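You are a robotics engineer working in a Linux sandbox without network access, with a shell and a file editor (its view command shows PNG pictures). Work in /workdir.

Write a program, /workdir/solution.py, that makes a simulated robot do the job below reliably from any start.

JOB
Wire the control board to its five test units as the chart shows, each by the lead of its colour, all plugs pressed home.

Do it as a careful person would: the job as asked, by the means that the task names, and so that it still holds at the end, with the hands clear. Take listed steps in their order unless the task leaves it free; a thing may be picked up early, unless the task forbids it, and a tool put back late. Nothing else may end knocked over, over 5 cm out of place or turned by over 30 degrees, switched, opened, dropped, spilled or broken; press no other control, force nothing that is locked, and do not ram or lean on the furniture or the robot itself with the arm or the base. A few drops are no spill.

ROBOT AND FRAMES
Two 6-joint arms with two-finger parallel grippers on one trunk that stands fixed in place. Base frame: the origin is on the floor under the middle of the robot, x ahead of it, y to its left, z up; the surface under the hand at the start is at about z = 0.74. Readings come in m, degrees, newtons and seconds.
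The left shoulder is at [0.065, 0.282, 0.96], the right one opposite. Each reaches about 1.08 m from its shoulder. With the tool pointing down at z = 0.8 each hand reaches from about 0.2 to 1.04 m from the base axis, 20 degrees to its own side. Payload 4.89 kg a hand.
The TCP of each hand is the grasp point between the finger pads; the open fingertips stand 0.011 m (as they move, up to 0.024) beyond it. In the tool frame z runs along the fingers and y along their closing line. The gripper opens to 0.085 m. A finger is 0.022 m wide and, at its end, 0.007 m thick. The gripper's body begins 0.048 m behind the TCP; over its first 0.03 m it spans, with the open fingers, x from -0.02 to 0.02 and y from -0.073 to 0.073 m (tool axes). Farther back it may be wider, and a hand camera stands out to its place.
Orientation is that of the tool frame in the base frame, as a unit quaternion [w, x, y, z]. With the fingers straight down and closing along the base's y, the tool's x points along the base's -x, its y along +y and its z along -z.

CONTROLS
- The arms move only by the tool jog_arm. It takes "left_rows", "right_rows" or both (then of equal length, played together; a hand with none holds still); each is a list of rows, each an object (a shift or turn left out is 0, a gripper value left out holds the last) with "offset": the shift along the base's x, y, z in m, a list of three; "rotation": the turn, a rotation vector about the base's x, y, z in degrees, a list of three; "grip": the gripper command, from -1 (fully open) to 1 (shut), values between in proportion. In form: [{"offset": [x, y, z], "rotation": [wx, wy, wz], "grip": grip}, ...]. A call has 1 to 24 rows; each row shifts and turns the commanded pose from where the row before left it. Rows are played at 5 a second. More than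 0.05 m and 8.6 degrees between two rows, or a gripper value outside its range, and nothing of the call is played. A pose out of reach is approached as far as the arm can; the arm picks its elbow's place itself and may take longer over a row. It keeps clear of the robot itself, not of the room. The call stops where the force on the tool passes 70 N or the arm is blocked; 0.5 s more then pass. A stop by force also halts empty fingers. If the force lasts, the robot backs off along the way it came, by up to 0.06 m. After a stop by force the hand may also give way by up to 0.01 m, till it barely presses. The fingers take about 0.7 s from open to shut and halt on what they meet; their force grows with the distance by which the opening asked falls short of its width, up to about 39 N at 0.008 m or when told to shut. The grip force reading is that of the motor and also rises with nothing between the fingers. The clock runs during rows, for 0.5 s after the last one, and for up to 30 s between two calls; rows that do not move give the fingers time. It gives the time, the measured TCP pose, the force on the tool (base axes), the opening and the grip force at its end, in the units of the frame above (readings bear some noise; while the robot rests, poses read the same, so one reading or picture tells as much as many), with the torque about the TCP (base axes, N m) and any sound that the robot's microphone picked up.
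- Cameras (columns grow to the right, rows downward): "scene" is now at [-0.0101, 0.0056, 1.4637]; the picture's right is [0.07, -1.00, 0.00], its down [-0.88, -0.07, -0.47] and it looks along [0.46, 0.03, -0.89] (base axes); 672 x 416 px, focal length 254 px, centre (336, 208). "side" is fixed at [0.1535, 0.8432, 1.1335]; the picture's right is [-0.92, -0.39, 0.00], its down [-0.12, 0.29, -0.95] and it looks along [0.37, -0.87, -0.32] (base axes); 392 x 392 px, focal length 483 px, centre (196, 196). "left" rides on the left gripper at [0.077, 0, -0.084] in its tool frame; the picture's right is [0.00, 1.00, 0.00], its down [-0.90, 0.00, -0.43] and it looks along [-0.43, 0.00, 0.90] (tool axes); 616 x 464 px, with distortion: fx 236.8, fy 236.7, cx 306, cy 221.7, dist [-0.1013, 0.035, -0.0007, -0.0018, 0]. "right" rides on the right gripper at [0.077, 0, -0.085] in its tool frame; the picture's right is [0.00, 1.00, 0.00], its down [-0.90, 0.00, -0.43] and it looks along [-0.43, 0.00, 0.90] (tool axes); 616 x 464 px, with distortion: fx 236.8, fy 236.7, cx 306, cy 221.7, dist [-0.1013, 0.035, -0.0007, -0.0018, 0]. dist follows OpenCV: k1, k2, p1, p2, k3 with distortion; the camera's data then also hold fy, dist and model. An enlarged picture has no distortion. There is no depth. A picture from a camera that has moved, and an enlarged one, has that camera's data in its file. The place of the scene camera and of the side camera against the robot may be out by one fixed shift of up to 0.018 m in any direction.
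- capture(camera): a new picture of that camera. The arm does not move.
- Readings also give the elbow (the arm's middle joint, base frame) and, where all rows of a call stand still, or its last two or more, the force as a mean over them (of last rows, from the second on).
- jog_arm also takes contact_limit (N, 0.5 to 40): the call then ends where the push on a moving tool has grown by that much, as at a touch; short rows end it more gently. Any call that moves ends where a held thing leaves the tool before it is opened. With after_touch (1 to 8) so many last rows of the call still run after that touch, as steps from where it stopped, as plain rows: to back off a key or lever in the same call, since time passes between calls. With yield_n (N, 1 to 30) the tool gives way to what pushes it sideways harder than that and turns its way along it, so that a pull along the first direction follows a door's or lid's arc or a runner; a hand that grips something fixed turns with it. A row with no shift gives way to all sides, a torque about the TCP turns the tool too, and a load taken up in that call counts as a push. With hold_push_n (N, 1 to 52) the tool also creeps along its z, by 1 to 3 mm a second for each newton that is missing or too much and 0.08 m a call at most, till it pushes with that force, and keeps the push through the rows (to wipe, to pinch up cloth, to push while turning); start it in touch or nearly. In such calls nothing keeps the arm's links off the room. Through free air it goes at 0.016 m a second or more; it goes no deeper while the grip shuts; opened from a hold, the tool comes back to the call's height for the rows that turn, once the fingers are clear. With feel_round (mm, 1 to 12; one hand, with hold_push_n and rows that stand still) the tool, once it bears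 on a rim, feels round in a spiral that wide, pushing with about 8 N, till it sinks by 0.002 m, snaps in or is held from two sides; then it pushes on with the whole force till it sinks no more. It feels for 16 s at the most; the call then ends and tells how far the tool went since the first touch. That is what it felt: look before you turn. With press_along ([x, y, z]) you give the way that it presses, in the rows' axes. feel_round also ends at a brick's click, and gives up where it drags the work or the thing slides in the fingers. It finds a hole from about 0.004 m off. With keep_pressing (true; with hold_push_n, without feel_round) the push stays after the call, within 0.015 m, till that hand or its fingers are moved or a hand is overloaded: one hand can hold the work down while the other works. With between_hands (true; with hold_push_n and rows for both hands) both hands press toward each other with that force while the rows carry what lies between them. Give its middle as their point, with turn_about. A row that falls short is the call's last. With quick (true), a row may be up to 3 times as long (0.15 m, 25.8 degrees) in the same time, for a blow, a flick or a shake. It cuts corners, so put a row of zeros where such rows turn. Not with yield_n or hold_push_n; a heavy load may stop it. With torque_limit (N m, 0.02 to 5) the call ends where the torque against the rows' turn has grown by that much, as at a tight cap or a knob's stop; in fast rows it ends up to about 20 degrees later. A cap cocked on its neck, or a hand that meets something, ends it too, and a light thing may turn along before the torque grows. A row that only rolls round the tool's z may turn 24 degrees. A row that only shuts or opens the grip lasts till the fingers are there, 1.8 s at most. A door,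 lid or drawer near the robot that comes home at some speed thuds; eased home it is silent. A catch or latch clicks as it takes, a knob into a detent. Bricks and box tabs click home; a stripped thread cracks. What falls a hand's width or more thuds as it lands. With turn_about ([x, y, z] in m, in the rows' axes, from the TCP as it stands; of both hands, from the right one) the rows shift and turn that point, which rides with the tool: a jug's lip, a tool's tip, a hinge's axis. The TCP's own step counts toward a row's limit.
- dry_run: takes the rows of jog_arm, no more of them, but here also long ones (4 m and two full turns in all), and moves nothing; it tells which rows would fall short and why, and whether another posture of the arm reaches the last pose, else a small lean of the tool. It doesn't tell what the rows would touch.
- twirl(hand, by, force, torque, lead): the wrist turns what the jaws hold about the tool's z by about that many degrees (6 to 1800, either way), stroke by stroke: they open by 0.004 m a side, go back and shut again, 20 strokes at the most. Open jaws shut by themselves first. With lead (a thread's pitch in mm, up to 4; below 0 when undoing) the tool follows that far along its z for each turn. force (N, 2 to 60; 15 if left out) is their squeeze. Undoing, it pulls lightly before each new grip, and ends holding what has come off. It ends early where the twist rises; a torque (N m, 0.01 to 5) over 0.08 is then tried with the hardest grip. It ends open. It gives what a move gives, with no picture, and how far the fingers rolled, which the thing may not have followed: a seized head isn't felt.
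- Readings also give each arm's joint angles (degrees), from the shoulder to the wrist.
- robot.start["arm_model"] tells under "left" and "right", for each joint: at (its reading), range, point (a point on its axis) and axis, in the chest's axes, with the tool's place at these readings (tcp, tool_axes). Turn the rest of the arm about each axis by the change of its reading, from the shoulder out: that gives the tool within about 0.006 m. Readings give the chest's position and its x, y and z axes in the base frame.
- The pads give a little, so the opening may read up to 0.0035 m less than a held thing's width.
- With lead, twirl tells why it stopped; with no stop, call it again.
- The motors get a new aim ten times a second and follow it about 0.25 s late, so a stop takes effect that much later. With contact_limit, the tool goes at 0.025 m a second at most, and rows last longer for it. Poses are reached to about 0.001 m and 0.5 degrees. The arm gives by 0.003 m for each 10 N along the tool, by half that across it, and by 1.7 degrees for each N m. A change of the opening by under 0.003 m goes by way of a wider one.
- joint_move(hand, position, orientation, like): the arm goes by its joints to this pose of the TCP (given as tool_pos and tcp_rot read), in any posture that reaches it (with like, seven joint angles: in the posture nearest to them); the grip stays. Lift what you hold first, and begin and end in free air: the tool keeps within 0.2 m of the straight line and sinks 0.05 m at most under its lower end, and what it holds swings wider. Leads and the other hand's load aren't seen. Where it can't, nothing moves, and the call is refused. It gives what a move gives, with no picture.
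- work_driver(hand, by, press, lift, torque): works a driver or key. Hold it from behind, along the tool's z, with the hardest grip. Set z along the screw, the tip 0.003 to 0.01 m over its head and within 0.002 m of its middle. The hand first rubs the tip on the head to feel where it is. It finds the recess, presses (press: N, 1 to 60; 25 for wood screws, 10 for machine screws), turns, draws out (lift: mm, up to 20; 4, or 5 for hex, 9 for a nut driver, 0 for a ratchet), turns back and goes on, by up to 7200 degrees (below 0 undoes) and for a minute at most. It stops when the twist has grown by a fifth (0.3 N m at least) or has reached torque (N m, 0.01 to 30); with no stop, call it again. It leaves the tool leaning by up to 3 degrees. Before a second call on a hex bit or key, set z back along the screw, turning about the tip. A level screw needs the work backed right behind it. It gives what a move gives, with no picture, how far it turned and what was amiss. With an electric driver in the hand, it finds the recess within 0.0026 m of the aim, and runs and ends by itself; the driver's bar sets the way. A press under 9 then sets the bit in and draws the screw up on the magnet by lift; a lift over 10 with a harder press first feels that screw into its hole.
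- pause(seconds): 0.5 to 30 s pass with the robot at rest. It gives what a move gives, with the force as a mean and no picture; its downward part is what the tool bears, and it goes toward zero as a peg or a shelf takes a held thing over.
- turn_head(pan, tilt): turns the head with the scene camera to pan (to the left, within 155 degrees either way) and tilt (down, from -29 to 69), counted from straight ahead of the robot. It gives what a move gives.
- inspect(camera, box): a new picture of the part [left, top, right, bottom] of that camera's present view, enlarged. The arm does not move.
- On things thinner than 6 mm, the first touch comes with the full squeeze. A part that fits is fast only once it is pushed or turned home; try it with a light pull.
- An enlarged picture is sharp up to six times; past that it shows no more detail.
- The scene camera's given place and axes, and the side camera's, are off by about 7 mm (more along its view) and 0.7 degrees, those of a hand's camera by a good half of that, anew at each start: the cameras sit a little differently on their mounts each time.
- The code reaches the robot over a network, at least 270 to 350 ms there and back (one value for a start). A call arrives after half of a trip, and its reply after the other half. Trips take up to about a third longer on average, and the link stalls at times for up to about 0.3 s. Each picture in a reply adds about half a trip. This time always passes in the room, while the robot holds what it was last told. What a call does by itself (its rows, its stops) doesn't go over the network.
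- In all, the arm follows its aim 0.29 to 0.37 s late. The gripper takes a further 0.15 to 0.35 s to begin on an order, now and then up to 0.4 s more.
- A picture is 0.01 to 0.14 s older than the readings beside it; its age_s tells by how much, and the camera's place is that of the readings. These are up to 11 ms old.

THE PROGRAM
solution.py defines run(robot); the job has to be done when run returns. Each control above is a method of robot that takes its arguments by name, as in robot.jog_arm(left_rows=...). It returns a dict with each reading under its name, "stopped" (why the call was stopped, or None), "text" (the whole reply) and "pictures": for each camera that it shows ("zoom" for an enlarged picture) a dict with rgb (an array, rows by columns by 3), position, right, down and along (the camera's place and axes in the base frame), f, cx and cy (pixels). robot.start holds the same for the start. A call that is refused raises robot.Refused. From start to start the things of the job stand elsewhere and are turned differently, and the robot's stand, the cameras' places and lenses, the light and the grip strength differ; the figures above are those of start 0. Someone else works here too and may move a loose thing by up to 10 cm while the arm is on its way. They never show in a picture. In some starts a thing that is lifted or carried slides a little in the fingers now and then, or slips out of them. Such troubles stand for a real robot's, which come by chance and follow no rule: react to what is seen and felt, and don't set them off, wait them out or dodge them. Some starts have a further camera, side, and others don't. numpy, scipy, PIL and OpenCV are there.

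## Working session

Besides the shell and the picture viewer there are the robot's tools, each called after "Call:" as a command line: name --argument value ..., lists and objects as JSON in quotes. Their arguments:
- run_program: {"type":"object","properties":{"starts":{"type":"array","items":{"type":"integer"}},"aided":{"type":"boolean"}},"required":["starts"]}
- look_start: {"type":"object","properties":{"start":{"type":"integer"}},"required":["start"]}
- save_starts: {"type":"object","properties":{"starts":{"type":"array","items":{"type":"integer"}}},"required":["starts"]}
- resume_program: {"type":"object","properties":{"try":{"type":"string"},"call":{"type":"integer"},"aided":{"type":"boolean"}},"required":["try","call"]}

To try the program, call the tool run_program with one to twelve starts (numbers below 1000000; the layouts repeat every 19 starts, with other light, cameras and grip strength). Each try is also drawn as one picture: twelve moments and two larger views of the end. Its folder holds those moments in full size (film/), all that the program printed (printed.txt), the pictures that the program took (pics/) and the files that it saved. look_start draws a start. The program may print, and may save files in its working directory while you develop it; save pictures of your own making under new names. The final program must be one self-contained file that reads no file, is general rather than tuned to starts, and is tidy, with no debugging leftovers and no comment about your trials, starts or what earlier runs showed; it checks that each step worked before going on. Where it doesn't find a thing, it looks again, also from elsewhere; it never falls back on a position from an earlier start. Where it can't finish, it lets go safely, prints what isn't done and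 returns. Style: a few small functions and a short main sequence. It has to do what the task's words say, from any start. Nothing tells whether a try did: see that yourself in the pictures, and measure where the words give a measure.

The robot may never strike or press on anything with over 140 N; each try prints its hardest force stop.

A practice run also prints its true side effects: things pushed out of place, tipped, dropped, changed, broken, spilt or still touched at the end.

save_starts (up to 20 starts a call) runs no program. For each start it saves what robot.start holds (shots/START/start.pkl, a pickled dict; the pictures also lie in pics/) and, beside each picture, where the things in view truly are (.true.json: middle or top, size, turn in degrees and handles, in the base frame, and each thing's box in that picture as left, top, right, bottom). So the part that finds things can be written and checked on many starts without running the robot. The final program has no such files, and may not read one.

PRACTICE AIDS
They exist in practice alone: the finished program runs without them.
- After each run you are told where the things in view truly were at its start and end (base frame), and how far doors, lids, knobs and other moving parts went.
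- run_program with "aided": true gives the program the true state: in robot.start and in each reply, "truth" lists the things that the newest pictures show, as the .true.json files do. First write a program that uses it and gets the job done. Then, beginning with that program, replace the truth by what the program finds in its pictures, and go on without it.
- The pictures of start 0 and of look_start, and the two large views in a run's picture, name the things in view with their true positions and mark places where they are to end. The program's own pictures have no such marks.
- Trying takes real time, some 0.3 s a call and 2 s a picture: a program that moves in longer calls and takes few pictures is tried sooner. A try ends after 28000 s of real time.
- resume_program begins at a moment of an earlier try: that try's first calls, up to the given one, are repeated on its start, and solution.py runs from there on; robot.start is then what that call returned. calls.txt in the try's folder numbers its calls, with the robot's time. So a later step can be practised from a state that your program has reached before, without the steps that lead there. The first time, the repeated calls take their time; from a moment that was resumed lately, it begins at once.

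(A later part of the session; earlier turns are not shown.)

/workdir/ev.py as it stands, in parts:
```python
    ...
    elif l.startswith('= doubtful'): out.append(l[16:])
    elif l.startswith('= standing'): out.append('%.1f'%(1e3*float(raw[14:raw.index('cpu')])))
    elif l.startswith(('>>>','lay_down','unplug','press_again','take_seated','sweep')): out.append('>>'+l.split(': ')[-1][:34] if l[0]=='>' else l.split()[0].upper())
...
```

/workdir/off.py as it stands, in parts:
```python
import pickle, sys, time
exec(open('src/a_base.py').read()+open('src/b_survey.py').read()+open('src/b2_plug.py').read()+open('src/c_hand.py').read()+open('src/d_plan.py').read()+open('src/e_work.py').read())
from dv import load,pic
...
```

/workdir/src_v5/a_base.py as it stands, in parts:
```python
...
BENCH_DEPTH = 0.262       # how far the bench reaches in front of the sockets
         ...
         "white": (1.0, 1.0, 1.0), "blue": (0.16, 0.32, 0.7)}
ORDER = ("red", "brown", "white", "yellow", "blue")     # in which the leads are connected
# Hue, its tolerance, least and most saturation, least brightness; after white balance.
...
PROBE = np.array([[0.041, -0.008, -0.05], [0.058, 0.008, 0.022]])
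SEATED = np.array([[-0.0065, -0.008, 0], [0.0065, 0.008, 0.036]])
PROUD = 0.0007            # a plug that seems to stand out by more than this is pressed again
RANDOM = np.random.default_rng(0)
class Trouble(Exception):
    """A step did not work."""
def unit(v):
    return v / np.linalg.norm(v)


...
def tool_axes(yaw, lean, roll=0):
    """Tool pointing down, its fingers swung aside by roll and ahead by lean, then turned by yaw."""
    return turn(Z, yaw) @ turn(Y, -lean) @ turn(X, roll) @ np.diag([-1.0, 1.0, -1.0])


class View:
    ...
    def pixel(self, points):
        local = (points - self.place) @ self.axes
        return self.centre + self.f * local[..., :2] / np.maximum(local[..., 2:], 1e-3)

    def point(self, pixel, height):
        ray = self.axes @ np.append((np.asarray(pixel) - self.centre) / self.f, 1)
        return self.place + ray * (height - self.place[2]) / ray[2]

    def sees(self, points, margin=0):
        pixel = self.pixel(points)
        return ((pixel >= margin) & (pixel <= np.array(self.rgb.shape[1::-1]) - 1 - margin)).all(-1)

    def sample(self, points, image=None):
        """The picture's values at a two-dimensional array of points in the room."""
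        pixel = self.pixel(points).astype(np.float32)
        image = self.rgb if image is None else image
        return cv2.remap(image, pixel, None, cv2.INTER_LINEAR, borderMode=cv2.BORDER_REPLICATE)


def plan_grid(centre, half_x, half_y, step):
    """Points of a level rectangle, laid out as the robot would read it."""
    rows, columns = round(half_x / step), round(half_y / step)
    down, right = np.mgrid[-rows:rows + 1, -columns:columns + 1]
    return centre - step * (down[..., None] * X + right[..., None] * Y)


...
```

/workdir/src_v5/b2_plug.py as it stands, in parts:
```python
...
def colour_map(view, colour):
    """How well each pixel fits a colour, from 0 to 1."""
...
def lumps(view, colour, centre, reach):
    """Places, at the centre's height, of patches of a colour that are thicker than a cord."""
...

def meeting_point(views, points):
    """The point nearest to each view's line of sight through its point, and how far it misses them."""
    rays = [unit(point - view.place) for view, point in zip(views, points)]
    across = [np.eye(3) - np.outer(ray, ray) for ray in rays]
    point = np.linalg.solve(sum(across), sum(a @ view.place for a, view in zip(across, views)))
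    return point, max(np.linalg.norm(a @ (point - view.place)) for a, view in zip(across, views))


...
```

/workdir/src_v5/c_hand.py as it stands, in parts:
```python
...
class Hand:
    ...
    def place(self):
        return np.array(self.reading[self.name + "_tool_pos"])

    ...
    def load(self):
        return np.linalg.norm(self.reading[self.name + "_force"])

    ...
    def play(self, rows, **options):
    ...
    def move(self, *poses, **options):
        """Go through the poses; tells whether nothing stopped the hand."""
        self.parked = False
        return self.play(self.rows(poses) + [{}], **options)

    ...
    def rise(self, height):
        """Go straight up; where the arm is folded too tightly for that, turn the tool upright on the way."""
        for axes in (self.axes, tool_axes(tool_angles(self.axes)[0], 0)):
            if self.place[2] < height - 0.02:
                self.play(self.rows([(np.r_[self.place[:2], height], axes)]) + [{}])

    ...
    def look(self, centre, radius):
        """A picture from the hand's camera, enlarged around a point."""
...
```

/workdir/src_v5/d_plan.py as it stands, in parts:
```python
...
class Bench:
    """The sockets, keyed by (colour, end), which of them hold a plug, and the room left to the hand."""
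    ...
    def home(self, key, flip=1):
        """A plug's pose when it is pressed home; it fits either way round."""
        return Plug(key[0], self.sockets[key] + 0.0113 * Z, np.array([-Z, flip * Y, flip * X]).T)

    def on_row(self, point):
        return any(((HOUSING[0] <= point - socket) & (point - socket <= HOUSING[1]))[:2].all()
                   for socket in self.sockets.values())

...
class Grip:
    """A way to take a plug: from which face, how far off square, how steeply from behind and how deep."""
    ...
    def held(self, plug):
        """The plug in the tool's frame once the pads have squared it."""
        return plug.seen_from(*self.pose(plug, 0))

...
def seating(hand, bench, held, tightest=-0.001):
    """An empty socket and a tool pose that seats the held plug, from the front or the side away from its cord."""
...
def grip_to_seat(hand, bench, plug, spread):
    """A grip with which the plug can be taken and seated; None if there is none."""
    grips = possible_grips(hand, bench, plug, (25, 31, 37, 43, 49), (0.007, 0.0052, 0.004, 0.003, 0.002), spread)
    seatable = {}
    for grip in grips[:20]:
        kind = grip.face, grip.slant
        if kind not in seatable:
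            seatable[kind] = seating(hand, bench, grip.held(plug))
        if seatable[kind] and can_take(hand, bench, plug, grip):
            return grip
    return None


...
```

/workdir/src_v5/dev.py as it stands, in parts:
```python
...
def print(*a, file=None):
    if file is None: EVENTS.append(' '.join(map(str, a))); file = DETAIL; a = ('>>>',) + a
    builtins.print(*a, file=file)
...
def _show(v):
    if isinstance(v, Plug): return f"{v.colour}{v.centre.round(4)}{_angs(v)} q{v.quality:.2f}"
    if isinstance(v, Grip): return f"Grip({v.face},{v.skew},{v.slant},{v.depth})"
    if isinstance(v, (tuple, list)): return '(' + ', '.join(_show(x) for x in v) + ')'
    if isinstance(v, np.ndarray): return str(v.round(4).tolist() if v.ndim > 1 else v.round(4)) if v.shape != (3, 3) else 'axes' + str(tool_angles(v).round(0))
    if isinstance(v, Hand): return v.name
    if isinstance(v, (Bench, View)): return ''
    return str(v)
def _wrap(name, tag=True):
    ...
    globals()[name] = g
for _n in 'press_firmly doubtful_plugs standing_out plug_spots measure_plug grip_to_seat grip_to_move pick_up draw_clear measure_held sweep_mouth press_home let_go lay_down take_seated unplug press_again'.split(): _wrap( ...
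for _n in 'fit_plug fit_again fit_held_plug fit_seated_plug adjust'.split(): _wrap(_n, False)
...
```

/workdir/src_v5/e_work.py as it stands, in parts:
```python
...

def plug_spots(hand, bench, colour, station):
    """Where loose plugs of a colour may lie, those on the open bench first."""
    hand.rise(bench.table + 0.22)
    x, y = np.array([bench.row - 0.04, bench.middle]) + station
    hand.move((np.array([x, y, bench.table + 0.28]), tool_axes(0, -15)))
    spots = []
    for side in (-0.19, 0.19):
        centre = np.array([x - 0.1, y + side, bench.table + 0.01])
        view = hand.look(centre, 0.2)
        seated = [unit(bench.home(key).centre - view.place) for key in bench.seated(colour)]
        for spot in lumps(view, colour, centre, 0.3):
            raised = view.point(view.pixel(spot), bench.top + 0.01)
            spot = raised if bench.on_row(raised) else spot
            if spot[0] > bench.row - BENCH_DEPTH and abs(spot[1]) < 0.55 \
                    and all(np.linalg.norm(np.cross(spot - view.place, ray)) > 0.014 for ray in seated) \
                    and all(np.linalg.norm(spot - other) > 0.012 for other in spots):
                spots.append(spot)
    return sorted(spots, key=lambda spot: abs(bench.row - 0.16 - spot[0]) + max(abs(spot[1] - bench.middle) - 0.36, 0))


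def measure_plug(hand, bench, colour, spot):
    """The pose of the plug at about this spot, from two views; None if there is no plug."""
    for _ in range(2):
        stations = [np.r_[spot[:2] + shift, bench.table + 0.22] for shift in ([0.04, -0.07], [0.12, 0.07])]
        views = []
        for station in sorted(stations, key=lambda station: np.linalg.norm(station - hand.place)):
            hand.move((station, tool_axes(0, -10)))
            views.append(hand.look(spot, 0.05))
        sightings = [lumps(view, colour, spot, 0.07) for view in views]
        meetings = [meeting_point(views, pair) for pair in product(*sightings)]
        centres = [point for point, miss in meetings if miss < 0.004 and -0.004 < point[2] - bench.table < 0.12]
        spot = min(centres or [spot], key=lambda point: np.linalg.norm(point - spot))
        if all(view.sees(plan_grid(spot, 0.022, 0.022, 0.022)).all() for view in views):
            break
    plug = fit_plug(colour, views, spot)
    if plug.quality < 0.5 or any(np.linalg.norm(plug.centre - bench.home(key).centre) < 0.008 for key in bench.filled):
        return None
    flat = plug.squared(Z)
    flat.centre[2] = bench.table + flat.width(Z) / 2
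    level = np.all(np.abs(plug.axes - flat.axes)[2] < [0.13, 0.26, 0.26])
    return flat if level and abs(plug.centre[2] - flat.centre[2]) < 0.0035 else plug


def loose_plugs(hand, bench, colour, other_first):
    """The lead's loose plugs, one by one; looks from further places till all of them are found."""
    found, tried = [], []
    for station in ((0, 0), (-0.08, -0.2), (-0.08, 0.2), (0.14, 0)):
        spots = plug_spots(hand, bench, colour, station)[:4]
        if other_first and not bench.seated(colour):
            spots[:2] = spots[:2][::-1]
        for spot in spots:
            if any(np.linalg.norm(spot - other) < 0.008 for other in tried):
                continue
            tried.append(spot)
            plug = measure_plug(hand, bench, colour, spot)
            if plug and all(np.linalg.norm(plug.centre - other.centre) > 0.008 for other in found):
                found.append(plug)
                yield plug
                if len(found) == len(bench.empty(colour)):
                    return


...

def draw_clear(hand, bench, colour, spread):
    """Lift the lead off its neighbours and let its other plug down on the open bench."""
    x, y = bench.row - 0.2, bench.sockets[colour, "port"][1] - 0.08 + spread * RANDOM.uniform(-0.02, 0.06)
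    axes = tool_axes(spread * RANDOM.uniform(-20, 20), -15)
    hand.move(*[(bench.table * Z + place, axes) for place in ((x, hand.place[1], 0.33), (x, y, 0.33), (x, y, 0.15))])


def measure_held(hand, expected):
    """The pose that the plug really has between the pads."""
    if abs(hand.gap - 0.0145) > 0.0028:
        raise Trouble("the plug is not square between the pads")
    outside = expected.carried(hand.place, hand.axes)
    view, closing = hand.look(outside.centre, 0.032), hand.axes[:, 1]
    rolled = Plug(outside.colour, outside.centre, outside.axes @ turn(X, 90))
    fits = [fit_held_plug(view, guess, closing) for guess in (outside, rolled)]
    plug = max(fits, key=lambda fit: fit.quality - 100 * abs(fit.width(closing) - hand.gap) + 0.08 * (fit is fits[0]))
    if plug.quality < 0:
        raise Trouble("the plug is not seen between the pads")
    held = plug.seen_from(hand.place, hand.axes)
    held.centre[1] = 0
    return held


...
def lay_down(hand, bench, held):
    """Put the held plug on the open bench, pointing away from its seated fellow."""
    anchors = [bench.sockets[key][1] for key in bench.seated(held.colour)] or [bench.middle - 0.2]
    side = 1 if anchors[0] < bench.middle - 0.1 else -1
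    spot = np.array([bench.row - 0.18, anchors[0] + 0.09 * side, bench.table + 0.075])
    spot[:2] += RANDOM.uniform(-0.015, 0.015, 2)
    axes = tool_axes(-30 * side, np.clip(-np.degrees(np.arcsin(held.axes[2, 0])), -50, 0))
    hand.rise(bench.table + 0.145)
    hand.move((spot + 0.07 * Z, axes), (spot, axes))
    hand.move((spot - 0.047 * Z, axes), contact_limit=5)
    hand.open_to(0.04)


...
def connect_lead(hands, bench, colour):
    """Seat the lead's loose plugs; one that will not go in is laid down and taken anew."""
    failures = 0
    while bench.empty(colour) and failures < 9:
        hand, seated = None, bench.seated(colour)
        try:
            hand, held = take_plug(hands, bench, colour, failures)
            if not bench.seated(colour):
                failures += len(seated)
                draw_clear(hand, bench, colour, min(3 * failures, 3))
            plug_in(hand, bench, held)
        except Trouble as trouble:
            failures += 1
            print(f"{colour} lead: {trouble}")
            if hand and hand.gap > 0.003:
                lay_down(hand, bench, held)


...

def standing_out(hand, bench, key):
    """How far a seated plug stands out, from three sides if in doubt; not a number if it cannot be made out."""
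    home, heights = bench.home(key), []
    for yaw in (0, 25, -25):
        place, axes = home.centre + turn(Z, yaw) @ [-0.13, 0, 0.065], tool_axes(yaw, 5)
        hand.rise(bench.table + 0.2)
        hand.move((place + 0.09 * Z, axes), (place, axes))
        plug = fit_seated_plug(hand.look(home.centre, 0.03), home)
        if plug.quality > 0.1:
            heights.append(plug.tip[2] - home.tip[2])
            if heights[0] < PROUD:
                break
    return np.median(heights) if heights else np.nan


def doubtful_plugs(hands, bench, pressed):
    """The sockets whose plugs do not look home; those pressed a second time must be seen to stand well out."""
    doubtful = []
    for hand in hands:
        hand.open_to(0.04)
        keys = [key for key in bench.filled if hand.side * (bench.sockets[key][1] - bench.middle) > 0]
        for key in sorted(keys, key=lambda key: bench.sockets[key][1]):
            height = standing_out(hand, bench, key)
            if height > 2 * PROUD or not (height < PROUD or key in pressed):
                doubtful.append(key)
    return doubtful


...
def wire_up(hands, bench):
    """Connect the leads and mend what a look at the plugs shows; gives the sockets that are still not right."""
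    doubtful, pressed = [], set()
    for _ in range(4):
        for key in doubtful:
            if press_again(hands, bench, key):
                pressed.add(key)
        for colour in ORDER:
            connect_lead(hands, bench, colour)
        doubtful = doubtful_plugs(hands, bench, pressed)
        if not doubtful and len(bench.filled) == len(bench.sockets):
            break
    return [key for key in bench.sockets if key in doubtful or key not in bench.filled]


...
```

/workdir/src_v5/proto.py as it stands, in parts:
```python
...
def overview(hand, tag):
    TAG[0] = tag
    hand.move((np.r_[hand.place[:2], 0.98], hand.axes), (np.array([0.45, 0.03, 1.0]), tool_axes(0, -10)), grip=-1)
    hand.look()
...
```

```bash
cd /workdir; python3 - <<'E'
def sub(p,a,b,n=1):
    s=open(p).read(); assert s.count(a)>=1,(p,a); open(p,'w').write(s.replace(a,b,n))
A,B2,D,E='src/a_base.py','src/b2_plug.py','src/d_plan.py','src/e_work.py'
sub(A,'ORDER = ("red", "brown", "white", "yellow", "blue")     # in which the leads are connected','ORDER = ("red", "brown", "yellow", "white", "blue")     # in which the leads are connected, if they lie free')
sub(A,'[0.0065, 0.008, 0.036]','[0.0065, 0.008, 0.06]')
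sub(B2,'''def meeting_point(''','''def lies_free(view, colour, spot):
    """Whether a plug and the first piece of its cord are seen unbroken, with no other cord across them."""
    grid = plan_grid(spot, 0.05, 0.05, 0.0005)
    mask = (view.sample(grid, colour_map(view, colour)) > 0.5) & view.sees(grid)
    _, parts = cv2.connectedComponents(np.uint8(mask))
    piece = grid[mask & (parts == parts[len(grid) // 2, len(grid) // 2])]
    return bool((np.linalg.norm(piece - spot, axis=1) > 0.045).any())


def meeting_point(''')
s=open(E).read()
a=s.index('def plug_spots'); b=s.index('def measure_plug')
s=s[:a]+'''def overview(hand, bench, station=(0, 0)):
    """Pictures of the bench to the right and to the left of a station, each with the point it is aimed at."""
    hand.rise(bench.table + 0.22)
    x, y = np.array([bench.row - 0.04, bench.middle]) + station
    hand.move((np.array([x, y, bench.table + 0.28]), tool_axes(0, -15)))
    aims = [np.array([x - 0.1, y + side, bench.table + 0.01]) for side in (-0.19, 0.19)]
    return [(hand.look(aim, 0.2), aim) for aim in aims]


def plug_spots(bench, colour, views):
    """Where loose plugs of a colour may lie and whether they lie free; those on the open bench first."""
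    spots = []
    for view, aim in views:
        seated = [unit(bench.home(key).centre - view.place) for key in bench.seated(colour)]
        for lump in lumps(view, colour, aim, 0.3):
            raised = view.point(view.pixel(lump), bench.top + 0.01)
            spot = raised if bench.on_row(raised) else lump
            if spot[0] > bench.row - BENCH_DEPTH and abs(spot[1]) < 0.55 \\
                    and all(np.linalg.norm(np.cross(spot - view.place, ray)) > 0.014 for ray in seated) \\
                    and all(np.linalg.norm(spot - other) > 0.012 for other, _ in spots):
                spots.append((spot, lies_free(view, colour, lump)))

    def remoteness(spot, free):
        return abs(bench.row - 0.16 - spot[0]) + max(abs(spot[1] - bench.middle) - 0.36, 0) + 0.06 * (not free)

    return sorted(spots, key=lambda entry: remoteness(*entry))


def lead_order(hand, bench):
    """The order of work: a lead with another one across its plugs comes after the rest."""
    views = overview(hand, bench)
    return sorted(ORDER, key=lambda colour: not any(free for _, free in plug_spots(bench, colour, views)[:1]))


'''+s[b:]
s=s.replace("spots = plug_spots(hand, bench, colour, station)[:4]","spots = [spot for spot, _ in plug_spots(bench, colour, overview(hand, bench, station))[:4]]")
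a=s.index('def draw_clear'); b=s.index('def measure_held')
s=s[:a]+'''def draw_clear(hand, bench, colour, spread):
    """Lift the whole lead off its neighbours and lay its other plug on the open bench, to the right of its port."""
    foot = np.array([bench.row, bench.sockets[colour, "port"][1], bench.table])
    over = foot + [-0.17, -0.13 + spread * RANDOM.uniform(-0.02, 0.04), 0]
    axes = tool_axes(-125 + spread * RANDOM.uniform(0, 50), -15)
    if not hand.move((np.array([over[0], hand.place[1], bench.table + 0.41]), axes), contact_limit=6):
        raise Trouble("the lead is caught on something")
    hand.move((over + 0.41 * Z, axes))
    hand.play([{}] * 10)
    hand.move((over + 0.36 * Z, axes), (foot + [-0.13, 0, 0.145], axes))


'''+s[b:]
s=s.replace("draw_clear(hand, bench, colour, min(3 * failures, 3))","draw_clear(hand, bench, colour, min(failures, 1))")
s=s.replace('''    """Put the held plug on the open bench, pointing away from its seated fellow."""
    anchors = [bench.sockets[key][1] for key in bench.seated(held.colour)] or [bench.middle - 0.2]
    side = 1 if anchors[0] < bench.middle - 0.1 else -1
    spot = np.array([bench.row - 0.18, anchors[0] + 0.09 * side, bench.table + 0.075])
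''','''    """Put the held plug on the open bench, pointing away from the lead's other plug."""
    seated = bench.seated(held.colour)
    anchor = bench.sockets[seated[0]][1] if seated else bench.sockets[held.colour, "port"][1] - 0.07
    side = -1 if seated and anchor > bench.middle - 0.1 else 1
    spot = np.array([bench.row - 0.18, anchor + 0.09 * side, bench.table + 0.075])
''')
s=s.replace('''def standing_out(hand, bench, key):
    """How far a seated plug stands out, from three sides if in doubt; not a number if it cannot be made out."""''','''def standing_out(hand, bench, key):
    """How far a seated plug seems to stand out; if in doubt, from three sides."""''')
s=s.replace('''    return np.median(heights) if heights else np.nan
''','''    return heights
''')
s=s.replace('''            height = standing_out(hand, bench, key)
            if height > 2 * PROUD or not (height < PROUD or key in pressed):
                doubtful.append(key)
''','''            heights = standing_out(hand, bench, key)
            if min(heights, default=0) > 2 * PROUD if key in pressed else np.median(heights or [1]) > PROUD:
                doubtful.append(key)
''')
s=s.replace("""    doubtful, pressed = [], set()
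""","""    order, doubtful, pressed = lead_order(hands[0], bench), [], set()
""").replace("        for colour in ORDER:\n            connect_lead","        for colour in order:\n            connect_lead")
open(E,'w').write(s)
sub(D,'''            seatable[kind] = seating(hand, bench, grip.held(plug))
''','''            swivelled = Grip(grip.face, grip.skew, grip.slant + 4, grip.depth)
            seatable[kind] = all(seating(hand, bench, way.held(plug)) for way in (swivelled, grip))
''')
sub('src/dev.py',"standing_out plug_spots measure_plug","standing_out lead_order overview plug_spots measure_plug")
sub('src/dev.py',"    if isinstance(v, (Bench, View)): return ''","    if isinstance(v, (Bench, View)): return ''\n    if isinstance(v, float): return '%.4f' % v")
sub('ev.py',"""out.append('%.1f'%(1e3*float(raw[14:raw.index('cpu')])))""","""out.append('/'.join('%.1f'%(1e3*float(x)) for x in re.findall(r'-?\\d\\.\\d+(?:e-\\d+)?',raw[14:raw.index('cpu')])))""")
E
cat > t33.py <<'E'
exec(open('off.py').read())
import glob
for run in sorted(glob.glob('runs/019_start*')+glob.glob('runs/020_start*'),key=lambda r:int(r.split('start')[1])%19):
    try: W=pickle.load(open(f'{run}/wiring.pkl','rb'))[0]
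    except Exception: continue
    L=load(run); B=Bench(W)
    i=next(i for i,l in enumerate(L) if l['tag'].startswith('plug_spots'))
    vs=[(view(L[k],1),np.array([B.row-0.14,B.middle+side,B.table+0.01])) for k,side in ((i,-0.19),(i+1,0.19))]
    T=L[i]['truth']+L[i+1]['truth']; out=[]
    for colour in ORDER:
        S=plug_spots(B,colour,vs)[:4]
        out.append(colour[:2]+' '+''.join(('F' if f else 'c') if any(t['name']==colour+' plug' and np.linalg.norm(t['centre']-s)<0.015 for t in T) else ('+' if f else '-') for s,f in S))
    print(int(run.split('start')[1])%19,run[5:8],' | '.join(out))
E
python3 t33.py
```

```text
0 019 re FF | br FF- | ye FF | wh FF- | bl FF+
1 019 re FF | br FF- | ye FF | wh FF+ | bl FF
2 019 re FF | br FF- | ye FF | wh F+F+ | bl FF+
2 020 re FF | br FF- | ye FF | wh FF++ | bl FF+
3 019 re FF | br FF- | ye FF | wh FF++ | bl FF+-
3 020 re FF | br FF- | ye FF | wh FF++ | bl FF-
4 019 re FF | br FF- | ye FF | wh FF | bl FF+
5 019 re FF | br FF- | ye FF | wh FF+ | bl FF+-
5 020 re FF | br FF- | ye FF | wh FF++ | bl FF
6 019 re FF | br FF- | ye FF | wh FF+- | bl FF+
6 020 re FF | br FF- | ye FF | wh FF | bl FF++
7 019 re FF | br FF- | ye FF | wh FF | bl FF++
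8 020 re FF | br FF- | ye FF | wh +F+F | bl FF++
9 020 re FF | br FF- | ye FF | wh FF- | bl FF++
10 020 re FF | br FF- | ye FF | wh FF | bl FF+
12 020 re c | br FF- | ye FF | wh FF+ | bl FF+-
13 020 re FF | br FF- | ye FF | wh FF- | bl FF
14 020 re FF | br FF- | ye FF | wh F+F+ | bl FF++
15 019 re FF | br FF- | ye FF | wh FF- | bl FF+
16 019 re FF | br FF- | ye FF | wh FF+- | bl FF+
17 019 re FF | br FF- | ye FF | wh FF | bl FF+
17 020 re FF | br FF- | ye FF | wh FF+ | bl FF+
18 019 re FF | br FF- | ye FF | wh FF++ | bl FF++
```

```bash
cd /workdir; ./build.sh dev.py
```

```text
1248 ../solution.py
```

Call:
run_program --starts '[43,46,48,49,50,51,52,38,39,42,53,55]' --aided true

```text
start 43: the program ran to its end; ended at 1433 s after 669 calls; force stops 0; side effects: none; picture: runs/022_start43/film.png
truly, at the start (base frame, m): brown lead middle [0.371, -0.19, 0.743]; brown plug middle [0.336, -0.087, 0.746], turned 6.0 degrees; brown plug middle [0.383, -0.082, 0.746], turned 6.0 degrees; red lead middle [0.221, -0.266, 0.743]; red plug middle [0.217, -0.157, 0.747], turned -11.0 degrees; red plug middle [0.264, -0.166, 0.747], turned -11.0 degrees; yellow lead middle [0.29, 0.21, 0.743]; yellow plug middle [0.291, 0.318, 0.746], turned -13.0 degrees; yellow plug middle [0.337, 0.308, 0.746], turned -13.0 degrees; white lead middle [0.375, 0.064, 0.743]; white plug middle [0.331, 0.159, 0.746], turned 18.0 degrees; white plug middle [0.377, 0.174, 0.746], turned 18.0 degrees; blue lead middle [0.25, -0.096, 0.743]; blue plug middle [0.241, -0.002, 0.746], turned -26.0 degrees; blue plug middle [0.284, -0.023, 0.746], turned -26.0 degrees; thumb bolt middle [0.475, 0.43, 0.763], turned -90.0 degrees
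truly, at the end (base frame, m): brown lead middle [0.436, 0.124, 0.803]; brown plug middle [0.45, 0.085, 0.788], turned 89.0 degrees; brown plug middle [0.45, 0.17, 0.788], turned 90.0 degrees; red lead middle [0.447, 0.112, 0.803]; red plug middle [0.45, 0.249, 0.788], turned 90.0 degrees; red plug middle [0.452, 0.02, 0.788], turned 90.0 degrees; yellow lead middle [0.446, -0.034, 0.811]; yellow plug middle [0.45, -0.12, 0.788], turned -90.0 degrees; yellow plug middle [0.45, 0.052, 0.788], turned 87.0 degrees; white lead middle [0.431, -0.109, 0.799]; white plug middle [0.45, -0.044, 0.788], turned 90.0 degrees; white plug middle [0.45, -0.179, 0.788], turned 90.0 degrees; blue lead middle [0.433, -0.102, 0.808]; blue plug middle [0.45, -0.24, 0.788], turned -90.0 degrees; blue plug middle [0.45, -0.012, 0.79], turned 91.0 degrees
t=1432.8 calls=669 wall=2033 yellow: fingers missed the plug; Not pressed home: yellow port

start 46: the program ran to its end; ended at 1100 s after 566 calls; force stops 0; side effects: none; picture: runs/022_start46/film.png
truly, at the start (base frame, m): brown lead middle [0.43, -0.079, 0.743]; brown plug middle [0.381, 0.016, 0.746], turned 17.0 degrees; brown plug middle [0.427, 0.03, 0.747], turned 17.0 degrees; red lead middle [0.316, -0.273, 0.743]; red plug middle [0.306, -0.164, 0.746], turned -7.0 degrees; red plug middle [0.353, -0.171, 0.746], turned -7.0 degrees; yellow lead middle [0.346, 0.252, 0.743]; yellow plug middle [0.375, 0.356, 0.746], turned -28.0 degrees; yellow plug middle [0.417, 0.334, 0.746], turned -28.0 degrees; white lead middle [0.403, 0.083, 0.748]; white plug middle [0.384, 0.169, 0.746], turned -6.0 degrees; white plug middle [0.432, 0.164, 0.746], turned -6.0 degrees; blue lead middle [0.26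, -0.04, 0.743]; blue plug middle [0.286, 0.065, 0.746], turned -27.0 degrees; blue plug middle [0.329, 0.044, 0.746], turned -27.0 degrees; wiring chart middle [0.76, 0.012, 0.873], turned -101.0 degrees
truly, at the end (base frame, m): brown lead middle [0.501, 0.162, 0.805]; brown plug middle [0.5, 0.135, 0.788], turned 89.0 degrees; brown plug middle [0.5, 0.22, 0.788], turned 90.0 degrees; red lead middle [0.507, 0.166, 0.809]; red plug middle [0.5, 0.3, 0.788], turned -90.0 degrees; red plug middle [0.5, 0.07, 0.788], turned 89.0 degrees; yellow lead middle [0.52, 0.008, 0.805]; yellow plug middle [0.5, 0.102, 0.788], turned 90.0 degrees; yellow plug middle [0.5, -0.07, 0.788], turned 90.0 degrees; white lead middle [0.483, -0.074, 0.822]; white plug middle [0.5, 0.006, 0.788], turned 90.0 degrees; white plug middle [0.5, -0.13, 0.788], turned 90.0 degrees; blue lead middle [0.498, -0.074, 0.815]; blue plug middle [0.5, -0.19, 0.788], turned -89.0 degrees; blue plug middle [0.5, 0.038, 0.788], turned 90.0 degrees
t=1099.8 calls=566 wall=1616 red: plug is not square between the pads; All five leads are plugged in.

start 48: the program ran to its end; ended at 1123 s after 553 calls; force stops 0; side effects: none; picture: runs/022_start48/film.png
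truly, at the start (base frame, m): brown lead middle [0.42, -0.083, 0.743]; brown plug middle [0.375, 0.016, 0.746], turned 11.0 degrees; brown plug middle [0.422, 0.026, 0.747], turned 11.0 degrees; red lead middle [0.287, -0.175, 0.743]; red plug middle [0.292, -0.066, 0.746], turned -16.0 degrees; red plug middle [0.338, -0.079, 0.746], turned -16.0 degrees; yellow lead middle [0.355, 0.242, 0.743]; yellow plug middle [0.387, 0.345, 0.746], turned -30.0 degrees; yellow plug middle [0.428, 0.321, 0.746], turned -30.0 degrees; white lead middle [0.4, 0.083, 0.743]; white plug middle [0.381, 0.157, 0.746], turned -8.0 degrees; white plug middle [0.429, 0.15, 0.746], turned -8.0 degrees; blue lead middle [0.269, 0.059, 0.743]; blue plug middle [0.287, 0.166, 0.746], turned -23.0 degrees; blue plug middle [0.332, 0.147, 0.746], turned -23.0 degrees; wiring chart middle [0.743, 0.188, 0.873], turned -89.0 degrees
truly, at the end (base frame, m): brown lead middle [0.54, 0.174, 0.875]; brown plug middle [0.5, 0.135, 0.788], turned 91.0 degrees; brown plug middle [0.5, 0.22, 0.788], turned -90.0 degrees; red lead middle [0.494, 0.165, 0.807]; red plug middle [0.5, 0.3, 0.788], turned 90.0 degrees; red plug middle [0.501, 0.068, 0.789], turned 90.0 degrees; yellow lead middle [0.519, 0.002, 0.82]; yellow plug middle [0.5, 0.102, 0.788], turned 90.0 degrees; yellow plug middle [0.5, -0.07, 0.788], turned 90.0 degrees; white lead middle [0.475, -0.071, 0.779]; white plug middle [0.5, 0.006, 0.788], turned 90.0 degrees; white plug middle [0.5, -0.13, 0.788], turned 90.0 degrees; blue lead middle [0.499, -0.074, 0.816]; blue plug middle [0.5, -0.19, 0.788], turned -89.0 degrees; blue plug middle [0.5, 0.038, 0.788], turned 90.0 degrees
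t=1123.2 calls=553 wall=1617 brown: plug cannot be seated as it is held; All five leads are plugged in.

start 49: the program ran to its end; ended at 1906 s after 901 calls; force stops 0; side effects: none; picture: runs/022_start49/film.png
truly, at the start (base frame, m): brown lead middle [0.365, -0.16, 0.743]; brown plug middle [0.367, -0.05, 0.746], turned -16.0 degrees; brown plug middle [0.414, -0.063, 0.746], turned -15.0 degrees; red lead middle [0.294, -0.22, 0.743]; red plug middle [0.284, -0.111, 0.746], turned -7.0 degrees; red plug middle [0.329, -0.118, 0.746], turned -10.0 degrees; yellow lead middle [0.39, 0.2, 0.743]; yellow plug middle [0.35, 0.301, 0.746], turned 9.0 degrees; yellow plug middle [0.398, 0.308, 0.746], turned 9.0 degrees; white lead middle [0.424, 0.116, 0.744]; white plug middle [0.383, 0.216, 0.746], turned 12.0 degrees; white plug middle [0.43, 0.226, 0.746], turned 12.0 degrees; blue lead middle [0.302, -0.037, 0.743]; blue plug middle [0.296, 0.062, 0.746], turned -19.0 degrees; blue plug middle [0.342, 0.046, 0.746], turned -19.0 degrees; spares carton middle [0.405, -0.4, 0.75], turned -85.0 degrees
truly, at the end (base frame, m): brown lead middle [0.54, 0.128, 0.873]; brown plug middle [0.5, 0.084, 0.788], turned 91.0 degrees; brown plug middle [0.5, 0.17, 0.788], turned -90.0 degrees; red lead middle [0.493, 0.116, 0.807]; red plug middle [0.5, 0.249, 0.788], turned 90.0 degrees; red plug middle [0.501, 0.019, 0.789], turned 91.0 degrees; yellow lead middle [0.5, -0.02, 0.81]; yellow plug middle [0.5, 0.052, 0.788], turned -90.0 degrees; yellow plug middle [0.5, -0.12, 0.788], turned -89.0 degrees; white lead middle [0.488, -0.117, 0.799]; white plug middle [0.5, -0.044, 0.788], turned 90.0 degrees; white plug middle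 [0.5, -0.178, 0.789], turned 90.0 degrees; blue lead middle [0.495, -0.106, 0.805]; blue plug middle [0.5, -0.24, 0.788], turned -90.0 degrees; blue plug middle [0.5, -0.013, 0.788], turned 90.0 degrees; wiring chart middle [0.718, -0.072, 0.873], turned -88.0 degrees
t=1905.7 calls=901 wall=3091 brown: plug cannot be seated as it is held; yellow: plug did not go in; yellow: plug cannot be seated as it is held; white: fingers missed the plug; yellow: seated plug is out of reach; CAP 901 3091s

start 50: the program ran to its end; ended at 866 s after 426 calls; force stops 0; side effects: none; picture: runs/022_start50/film.png
truly, at the start (base frame, m): brown lead middle [0.313, -0.11, 0.747]; brown plug middle [0.309, -0.003, 0.747], turned -10.0 degrees; brown plug middle [0.356, -0.011, 0.747], turned -10.0 degrees; red lead middle [0.304, -0.254, 0.743]; red plug middle [0.294, -0.145, 0.746], turned -8.0 degrees; red plug middle [0.342, -0.152, 0.746], turned -8.0 degrees; yellow lead middle [0.321, 0.229, 0.743]; yellow plug middle [0.313, 0.337, 0.746], turned -8.0 degrees; yellow plug middle [0.36, 0.33, 0.746], turned -9.0 degrees; white lead middle [0.352, 0.042, 0.744]; white plug middle [0.322, 0.092, 0.746], turned 19.0 degrees; white plug middle [0.368, 0.108, 0.746], turned 19.0 degrees; blue lead middle [0.229, -0.107, 0.743]; blue plug middle [0.225, 0.002, 0.746], turned -11.0 degrees; blue plug middle [0.272, -0.007, 0.746], turned -11.0 degrees; wiring chart middle [0.723, -0.007, 0.873], turned -91.0 degrees
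truly, at the end (base frame, m): brown lead middle [0.448, 0.137, 0.808]; brown plug middle [0.45, 0.084, 0.788], turned 89.0 degrees; brown plug middle [0.45, 0.17, 0.788], turned 91.0 degrees; red lead middle [0.432, 0.121, 0.849]; red plug middle [0.45, 0.02, 0.788], turned 90.0 degrees; red plug middle [0.45, 0.25, 0.788], turned -90.0 degrees; yellow lead middle [0.476, -0.048, 0.818]; yellow plug middle [0.45, 0.053, 0.788], turned 90.0 degrees; yellow plug middle [0.45, -0.12, 0.788], turned 90.0 degrees; white lead middle [0.421, -0.116, 0.781]; white plug middle [0.45, -0.044, 0.788], turned 90.0 degrees; white plug middle [0.45, -0.179, 0.788], turned 90.0 degrees; blue lead middle [0.45, -0.126, 0.816]; blue plug middle [0.45, -0.241, 0.789], turned -90.0 degrees; blue plug middle [0.45, -0.013, 0.788], turned 90.0 degrees
t=865.5 calls=426 wall=1263 All five leads are plugged in.

start 51: the program ran to its end; ended at 1931 s after 901 calls; force stops 0; side effects: none; picture: runs/022_start51/film.png
truly, at the start (base frame, m): brown lead middle [0.336, -0.205, 0.744]; brown plug middle [0.331, -0.095, 0.746], turned -10.0 degrees; brown plug middle [0.377, -0.106, 0.746], turned -10.0 degrees; red lead middle [0.324, -0.227, 0.745]; red plug middle [0.235, -0.169, 0.746], turned 39.0 degrees; red plug middle [0.271, -0.127, 0.747], turned 38.0 degrees; yellow lead middle [0.241, 0.242, 0.743]; yellow plug middle [0.277, 0.344, 0.746], turned -32.0 degrees; yellow plug middle [0.318, 0.319, 0.746], turned -32.0 degrees; white lead middle [0.349, 0.075, 0.743]; white plug middle [0.323, 0.181, 0.746], turned 1.0 degrees; white plug middle [0.371, 0.182, 0.746], turned 1.0 degrees; blue lead middle [0.255, -0.076, 0.743]; blue plug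 middle [0.228, -0.004, 0.746], turned -10.0 degrees; blue plug middle [0.275, -0.012, 0.746], turned -10.0 degrees; wiring chart middle [0.72, 0.061, 0.873], turned -82.0 degrees
truly, at the end (base frame, m): brown lead middle [0.458, 0.089, 0.808]; brown plug middle [0.45, 0.17, 0.788], turned 90.0 degrees; brown plug middle [0.45, 0.084, 0.788], turned 89.0 degrees; red lead middle [0.445, 0.111, 0.808]; red plug middle [0.45, 0.249, 0.789], turned 90.0 degrees; red plug middle [0.451, 0.02, 0.788], turned 90.0 degrees; yellow lead middle [0.434, -0.033, 0.806]; yellow plug middle [0.45, 0.052, 0.788], turned 90.0 degrees; yellow plug middle [0.45, -0.12, 0.788], turned 90.0 degrees; white lead middle [0.43, -0.11, 0.803]; white plug middle [0.45, -0.044, 0.788], turned 90.0 degrees; white plug middle [0.45, -0.18, 0.788], turned 91.0 degrees; blue lead middle [0.447, -0.113, 0.817]; blue plug middle [0.45, -0.24, 0.788], turned 90.0 degrees; blue plug middle [0.45, -0.012, 0.788], turned 90.0 degrees; wiring chart middle [0.72, 0.061, 0.873], turned -82.0 degrees
t=1930.5 calls=901 wall=3064 brown: plug cannot be seated as it is held; brown: plug has moved; yellow: plug cannot be seated as it is held; CAP 901 3064s

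start 52: the program ran to its end; ended at 1087 s after 529 calls; force stops 0; side effects: none; picture: runs/022_start52/film.png
truly, at the start (base frame, m): brown lead middle [0.36, -0.123, 0.743]; brown plug middle [0.323, -0.021, 0.746], turned 7.0 degrees; brown plug middle [0.371, -0.015, 0.746], turned 7.0 degrees; red lead middle [0.227, -0.245, 0.743]; red plug middle [0.226, -0.136, 0.746], turned -13.0 degrees; red plug middle [0.273, -0.147, 0.746], turned -13.0 degrees; yellow lead middle [0.311, 0.221, 0.743]; yellow plug middle [0.31, 0.304, 0.746], turned 21.0 degrees; yellow plug middle [0.355, 0.321, 0.746], turned 21.0 degrees; white lead middle [0.303, 0.06, 0.743]; white plug middle [0.308, 0.168, 0.746], turned -16.0 degrees; white plug middle [0.355, 0.155, 0.746], turned -16.0 degrees; blue lead middle [0.265, -0.021, 0.744]; blue plug middle [0.22, 0.079, 0.746], turned 11.0 degrees; blue plug middle [0.268, 0.087, 0.746], turned 13.0 degrees; wiring chart middle [0.679, 0.152, 0.873], turned -86.0 degrees
truly, at the end (base frame, m): brown lead middle [0.49, 0.125, 0.874]; brown plug middle [0.45, 0.084, 0.788], turned 90.0 degrees; brown plug middle [0.45, 0.17, 0.788], turned -90.0 degrees; red lead middle [0.442, 0.115, 0.803]; red plug middle [0.45, 0.25, 0.788], turned 90.0 degrees; red plug middle [0.451, 0.02, 0.788], turned 89.0 degrees; yellow lead middle [0.459, -0.054, 0.818]; yellow plug middle [0.45, 0.052, 0.788], turned 90.0 degrees; yellow plug middle [0.45, -0.12, 0.789], turned 90.0 degrees; white lead middle [0.438, -0.118, 0.799]; white plug middle [0.45, -0.044, 0.788], turned 90.0 degrees; white plug middle [0.45, -0.18, 0.788], turned 90.0 degrees; blue lead middle [0.444, -0.129, 0.83]; blue plug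 middle [0.45, -0.24, 0.788], turned -90.0 degrees; blue plug middle [0.45, -0.012, 0.788], turned 90.0 degrees
t=1087.1 calls=529 wall=1660 brown: plug cannot be seated as it is held; All five leads are plugged in.

start 38: the program ran to its end; ended at 1752 s after 846 calls; force stops 0; side effects: none; picture: runs/022_start38/film.png
truly, at the start (base frame, m): brown lead middle [0.309, -0.127, 0.743]; brown plug middle [0.328, -0.02, 0.746], turned -23.0 degrees; brown plug middle [0.372, -0.039, 0.746], turned -23.0 degrees; red lead middle [0.236, -0.12, 0.744]; red plug middle [0.211, -0.014, 0.746], turned 1.0 degrees; red plug middle [0.259, -0.013, 0.747], turned 0.0 degrees; yellow lead middle [0.297, 0.247, 0.743]; yellow plug middle [0.335, 0.322, 0.746], turned -7.0 degrees; yellow plug middle [0.383, 0.316, 0.746], turned -8.0 degrees; white lead middle [0.317, 0.134, 0.743]; white plug middle [0.318, 0.244, 0.746], turned -16.0 degrees; white plug middle [0.364, 0.231, 0.746], turned -16.0 degrees; blue lead middle [0.254, -0.037, 0.743]; blue plug middle [0.229, 0.069, 0.746], turned 0.0 degrees; blue plug middle [0.277, 0.069, 0.746], turned 0.0 degrees; wiring chart middle [0.68, -0.045, 0.873], turned -95.0 degrees
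truly, at the end (base frame, m): brown lead middle [0.445, 0.097, 0.805]; brown plug middle [0.45, 0.084, 0.788], turned 90.0 degrees; brown plug middle [0.45, 0.17, 0.788], turned 90.0 degrees; red lead middle [0.448, 0.112, 0.806]; red plug middle [0.45, 0.25, 0.788], turned 90.0 degrees; red plug middle [0.45, 0.02, 0.788], turned 88.0 degrees; yellow lead middle [0.243, -0.006, 0.747]; yellow plug middle [0.268, 0.093, 0.749], turned 58.0 degrees; yellow plug middle [0.296, -0.131, 0.748], turned -104.0 degrees; white lead middle [0.322, 0.132, 0.743]; white plug middle [0.321, 0.241, 0.746], turned -17.0 degrees; white plug middle [0.364, 0.231, 0.746], turned -16.0 degrees; blue lead middle [0.203, -0.061, 0.686]; blue plug middle [0.187, -0.069, 0.525], turned 22.0 degrees; blue plug middle [0.328, -0.007, 0.747], turned -160.0 degrees; wiring chart middle [0.68, -0.045, 0.873], turned -95.0 degrees
t=1752.2 calls=846 wall=3300 brown: plug cannot be seated as it is held; yellow: plug did not go in; CAP 846 3300s

start 39: the program ran to its end; ended at 1828 s after 901 calls; force stops 0; side effects: wr brown lead is still touched; picture: runs/022_start39/film.png
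truly, at the start (base frame, m): brown lead middle [0.331, -0.167, 0.743]; brown plug middle [0.316, -0.06, 0.747], turned -5.0 degrees; brown plug middle [0.364, -0.063, 0.746], turned -5.0 degrees; red lead middle [0.262, -0.297, 0.743]; red plug middle [0.242, -0.19, 0.746], turned -2.0 degrees; red plug middle [0.29, -0.192, 0.746], turned -2.0 degrees; yellow lead middle [0.343, 0.221, 0.743]; yellow plug middle [0.294, 0.318, 0.746], turned 14.0 degrees; yellow plug middle [0.341, 0.329, 0.746], turned 14.0 degrees; white lead middle [0.351, 0.064, 0.743]; white plug middle [0.316, 0.167, 0.746], turned 6.0 degrees; white plug middle [0.364, 0.172, 0.746], turned 6.0 degrees; blue lead middle [0.3, -0.039, 0.743]; blue plug middle [0.23, 0.044, 0.746], turned 27.0 degrees; blue plug middle [0.273, 0.065, 0.746], turned 27.0 degrees; wiring chart middle [0.723, -0.031, 0.873], turned -80.0 degrees
truly, at the end (base frame, m): brown lead middle [0.411, 0.131, 0.866]; brown plug middle [0.449, 0.17, 0.788], turned -90.0 degrees; brown plug middle [0.449, 0.082, 0.79], turned -90.0 degrees; red lead middle [0.461, 0.11, 0.807]; red plug middle [0.45, 0.25, 0.788], turned -90.0 degrees; red plug middle [0.45, 0.02, 0.788], turned 89.0 degrees; yellow lead middle [0.486, -0.055, 0.81]; yellow plug middle [0.45, -0.12, 0.788], turned 90.0 degrees; yellow plug middle [0.449, 0.052, 0.788], turned 90.0 degrees; white lead middle [0.438, -0.118, 0.799]; white plug middle [0.45, -0.044, 0.788], turned 89.0 degrees; white plug middle [0.45, -0.18, 0.788], turned 91.0 degrees; blue lead middle [0.45, -0.128, 0.829]; blue plug middle [0.45, -0.241, 0.788], turned -90.0 degrees; blue plug middle [0.45, -0.012, 0.788], turned 90.0 degrees; frame wheel middle [0.39, 0.43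, 0.769], turned -90.0 degrees
t=1827.8 calls=901 wall=2934 brown: plug cannot be seated as it is held; brown: plug has moved; yellow: plug did not go in; CAP 901 2934s

start 42: the program ran to its end; ended at 1732 s after 788 calls; force stops 0; side effects: wr yellow lead a is still touched; wr yellow lead is still touched; picture: runs/022_start42/film.png
truly, at the start (base frame, m): brown lead middle [0.397, -0.177, 0.743]; brown plug middle [0.374, -0.071, 0.746], turned -1.0 degrees; brown plug middle [0.422, -0.072, 0.746], turned -1.0 degrees; red lead middle [0.361, -0.286, 0.743]; red plug middle [0.301, -0.196, 0.746], turned 21.0 degrees; red plug middle [0.345, -0.179, 0.747], turned 21.0 degrees; yellow lead middle [0.406, 0.169, 0.743]; yellow plug middle [0.332, 0.249, 0.746], turned 30.0 degrees; yellow plug middle [0.374, 0.273, 0.746], turned 30.0 degrees; white lead middle [0.335, 0.048, 0.743]; white plug middle [0.312, 0.154, 0.746], turned -1.0 degrees; white plug middle [0.36, 0.153, 0.746], turned -1.0 degrees; blue lead middle [0.322, -0.097, 0.743]; blue plug middle [0.295, -0.006, 0.746], turned 24.0 degrees; blue plug middle [0.339, 0.013, 0.747], turned 24.0 degrees; wiring chart middle [0.743, -0.116, 0.873], turned -93.0 degrees
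truly, at the end (base frame, m): brown lead middle [0.415, -0.016, 0.77]; brown plug middle [0.499, 0.034, 0.789], turned 90.0 degrees; brown plug middle [0.353, -0.15, 0.747], turned 165.0 degrees; red lead middle [0.512, 0.063, 0.807]; red plug middle [0.5, 0.2, 0.788], turned -91.0 degrees; red plug middle [0.5, -0.03, 0.788], turned 88.0 degrees; yellow lead middle [0.424, -0.045, 0.785]; yellow plug middle [0.499, 0.002, 0.79], turned 90.0 degrees; yellow plug middle [0.308, -0.062, 0.747], turned -3.0 degrees; white lead middle [0.341, 0.053, 0.743]; white plug middle [0.314, 0.163, 0.746], turned 6.0 degrees; white plug middle [0.361, 0.154, 0.746], turned 3.0 degrees; blue lead middle [0.344, -0.105, 0.744]; blue plug middle [0.295, -0.026, 0.747], turned 39.0 degrees; blue plug middle [0.349, 0.012, 0.746], turned 24.0 degrees; wiring chart middle [0.743, -0.116, 0.873], turned -93.0 degrees
t=1731.7 calls=788 wall=3312 brown: plug cannot be seated as it is held; yellow: plug did not go in; yellow: plug has moved; CAP 788 3312s

start 53: the program ran to its end; ended at 1898 s after 864 calls; force stops 0; side effects: none; picture: runs/022_start53/film.png
truly, at the start (base frame, m): brown lead middle [0.37, -0.161, 0.743]; brown plug middle [0.333, -0.059, 0.746], turned 7.0 degrees; brown plug middle [0.381, -0.053, 0.747], turned 6.0 degrees; red lead middle [0.23, -0.292, 0.743]; red plug middle [0.248, -0.184, 0.746], turned -22.0 degrees; red plug middle [0.292, -0.203, 0.746], turned -22.0 degrees; yellow lead middle [0.333, 0.175, 0.743]; yellow plug middle [0.338, 0.266, 0.746], turned 8.0 degrees; yellow plug middle [0.386, 0.273, 0.746], turned 8.0 degrees; white lead middle [0.365, 0.003, 0.743]; white plug middle [0.319, 0.101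, 0.746], turned 12.0 degrees; white plug middle [0.366, 0.111, 0.746], turned 12.0 degrees; blue lead middle [0.279, -0.072, 0.743]; blue plug middle [0.233, 0.026, 0.746], turned 12.0 degrees; blue plug middle [0.28, 0.036, 0.746], turned 12.0 degrees; wiring chart middle [0.672, 0.069, 0.873], turned -87.0 degrees
truly, at the end (base frame, m): brown lead middle [0.488, 0.121, 0.873]; brown plug middle [0.45, 0.084, 0.788], turned 91.0 degrees; brown plug middle [0.449, 0.17, 0.788], turned -90.0 degrees; red lead middle [0.447, 0.114, 0.808]; red plug middle [0.45, 0.25, 0.788], turned 90.0 degrees; red plug middle [0.45, 0.021, 0.788], turned 89.0 degrees; yellow lead middle [0.389, -0.132, 0.773]; yellow plug middle [0.45, -0.12, 0.788], turned 90.0 degrees; yellow plug middle [0.279, -0.16, 0.75], turned 156.0 degrees; white lead middle [0.434, -0.118, 0.798]; white plug middle [0.45, -0.044, 0.788], turned 89.0 degrees; white plug middle [0.45, -0.18, 0.788], turned 90.0 degrees; blue lead middle [0.454, -0.121, 0.816]; blue plug middle [0.45, -0.24, 0.788], turned -90.0 degrees; blue plug middle [0.45, -0.012, 0.788], turned 90.0 degrees; wiring chart middle [0.672, 0.069, 0.873], turned -87.0 degrees
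t=1897.5 calls=864 wall=3301 brown: plug cannot be seated as it is held; yellow: plug did not go in; yellow lead: something is in the fingers' way; yellow: fingers missed the plug; yellow: plug is not square between the pads; CAP 864 3301s

start 55: the program ran to its end; ended at 987 s after 502 calls; force stops 0; side effects: none; picture: runs/022_start55/film.png
truly, at the start (base frame, m): brown lead middle [0.307, -0.161, 0.743]; brown plug middle [0.318, -0.05, 0.746], turned -27.0 degrees; brown plug middle [0.361, -0.072, 0.746], turned -27.0 degrees; red lead middle [0.245, -0.226, 0.743]; red plug middle [0.221, -0.12, 0.746], turned 0.0 degrees; red plug middle [0.269, -0.12, 0.746], turned 0.0 degrees; yellow lead middle [0.293, 0.205, 0.743]; yellow plug middle [0.318, 0.31, 0.746], turned -26.0 degrees; yellow plug middle [0.361, 0.289, 0.746], turned -26.0 degrees; white lead middle [0.372, 0.052, 0.743]; white plug middle [0.321, 0.143, 0.746], turned 24.0 degrees; white plug middle [0.365, 0.163, 0.746], turned 24.0 degrees; blue lead middle [0.241, -0.065, 0.743]; blue plug middle [0.227, -0.015, 0.746], turned -28.0 degrees; blue plug middle [0.27, -0.037, 0.746], turned -28.0 degrees; wiring chart middle [0.666, -0.015, 0.873], turned -95.0 degrees
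truly, at the end (base frame, m): brown lead middle [0.437, 0.119, 0.8]; brown plug middle [0.45, 0.084, 0.788], turned 90.0 degrees; brown plug middle [0.45, 0.17, 0.789], turned 89.0 degrees; red lead middle [0.467, 0.113, 0.812]; red plug middle [0.45, 0.25, 0.788], turned -90.0 degrees; red plug middle [0.451, 0.02, 0.788], turned 90.0 degrees; yellow lead middle [0.433, -0.032, 0.8]; yellow plug middle [0.45, 0.052, 0.788], turned 89.0 degrees; yellow plug middle [0.45, -0.12, 0.788], turned 90.0 degrees; white lead middle [0.431, -0.111, 0.797]; white plug middle [0.45, -0.044, 0.788], turned 90.0 degrees; white plug middle [0.45, -0.18, 0.788], turned 91.0 degrees; blue lead middle [0.428, -0.114, 0.811]; blue plug middle [0.45, -0.24, 0.788], turned -90.0 degrees; blue plug middle [0.45, -0.012, 0.788], turned 90.0 degrees
t=986.5 calls=502 wall=1542 blue: plug cannot be seated as it is held; All five leads are plugged in.
```

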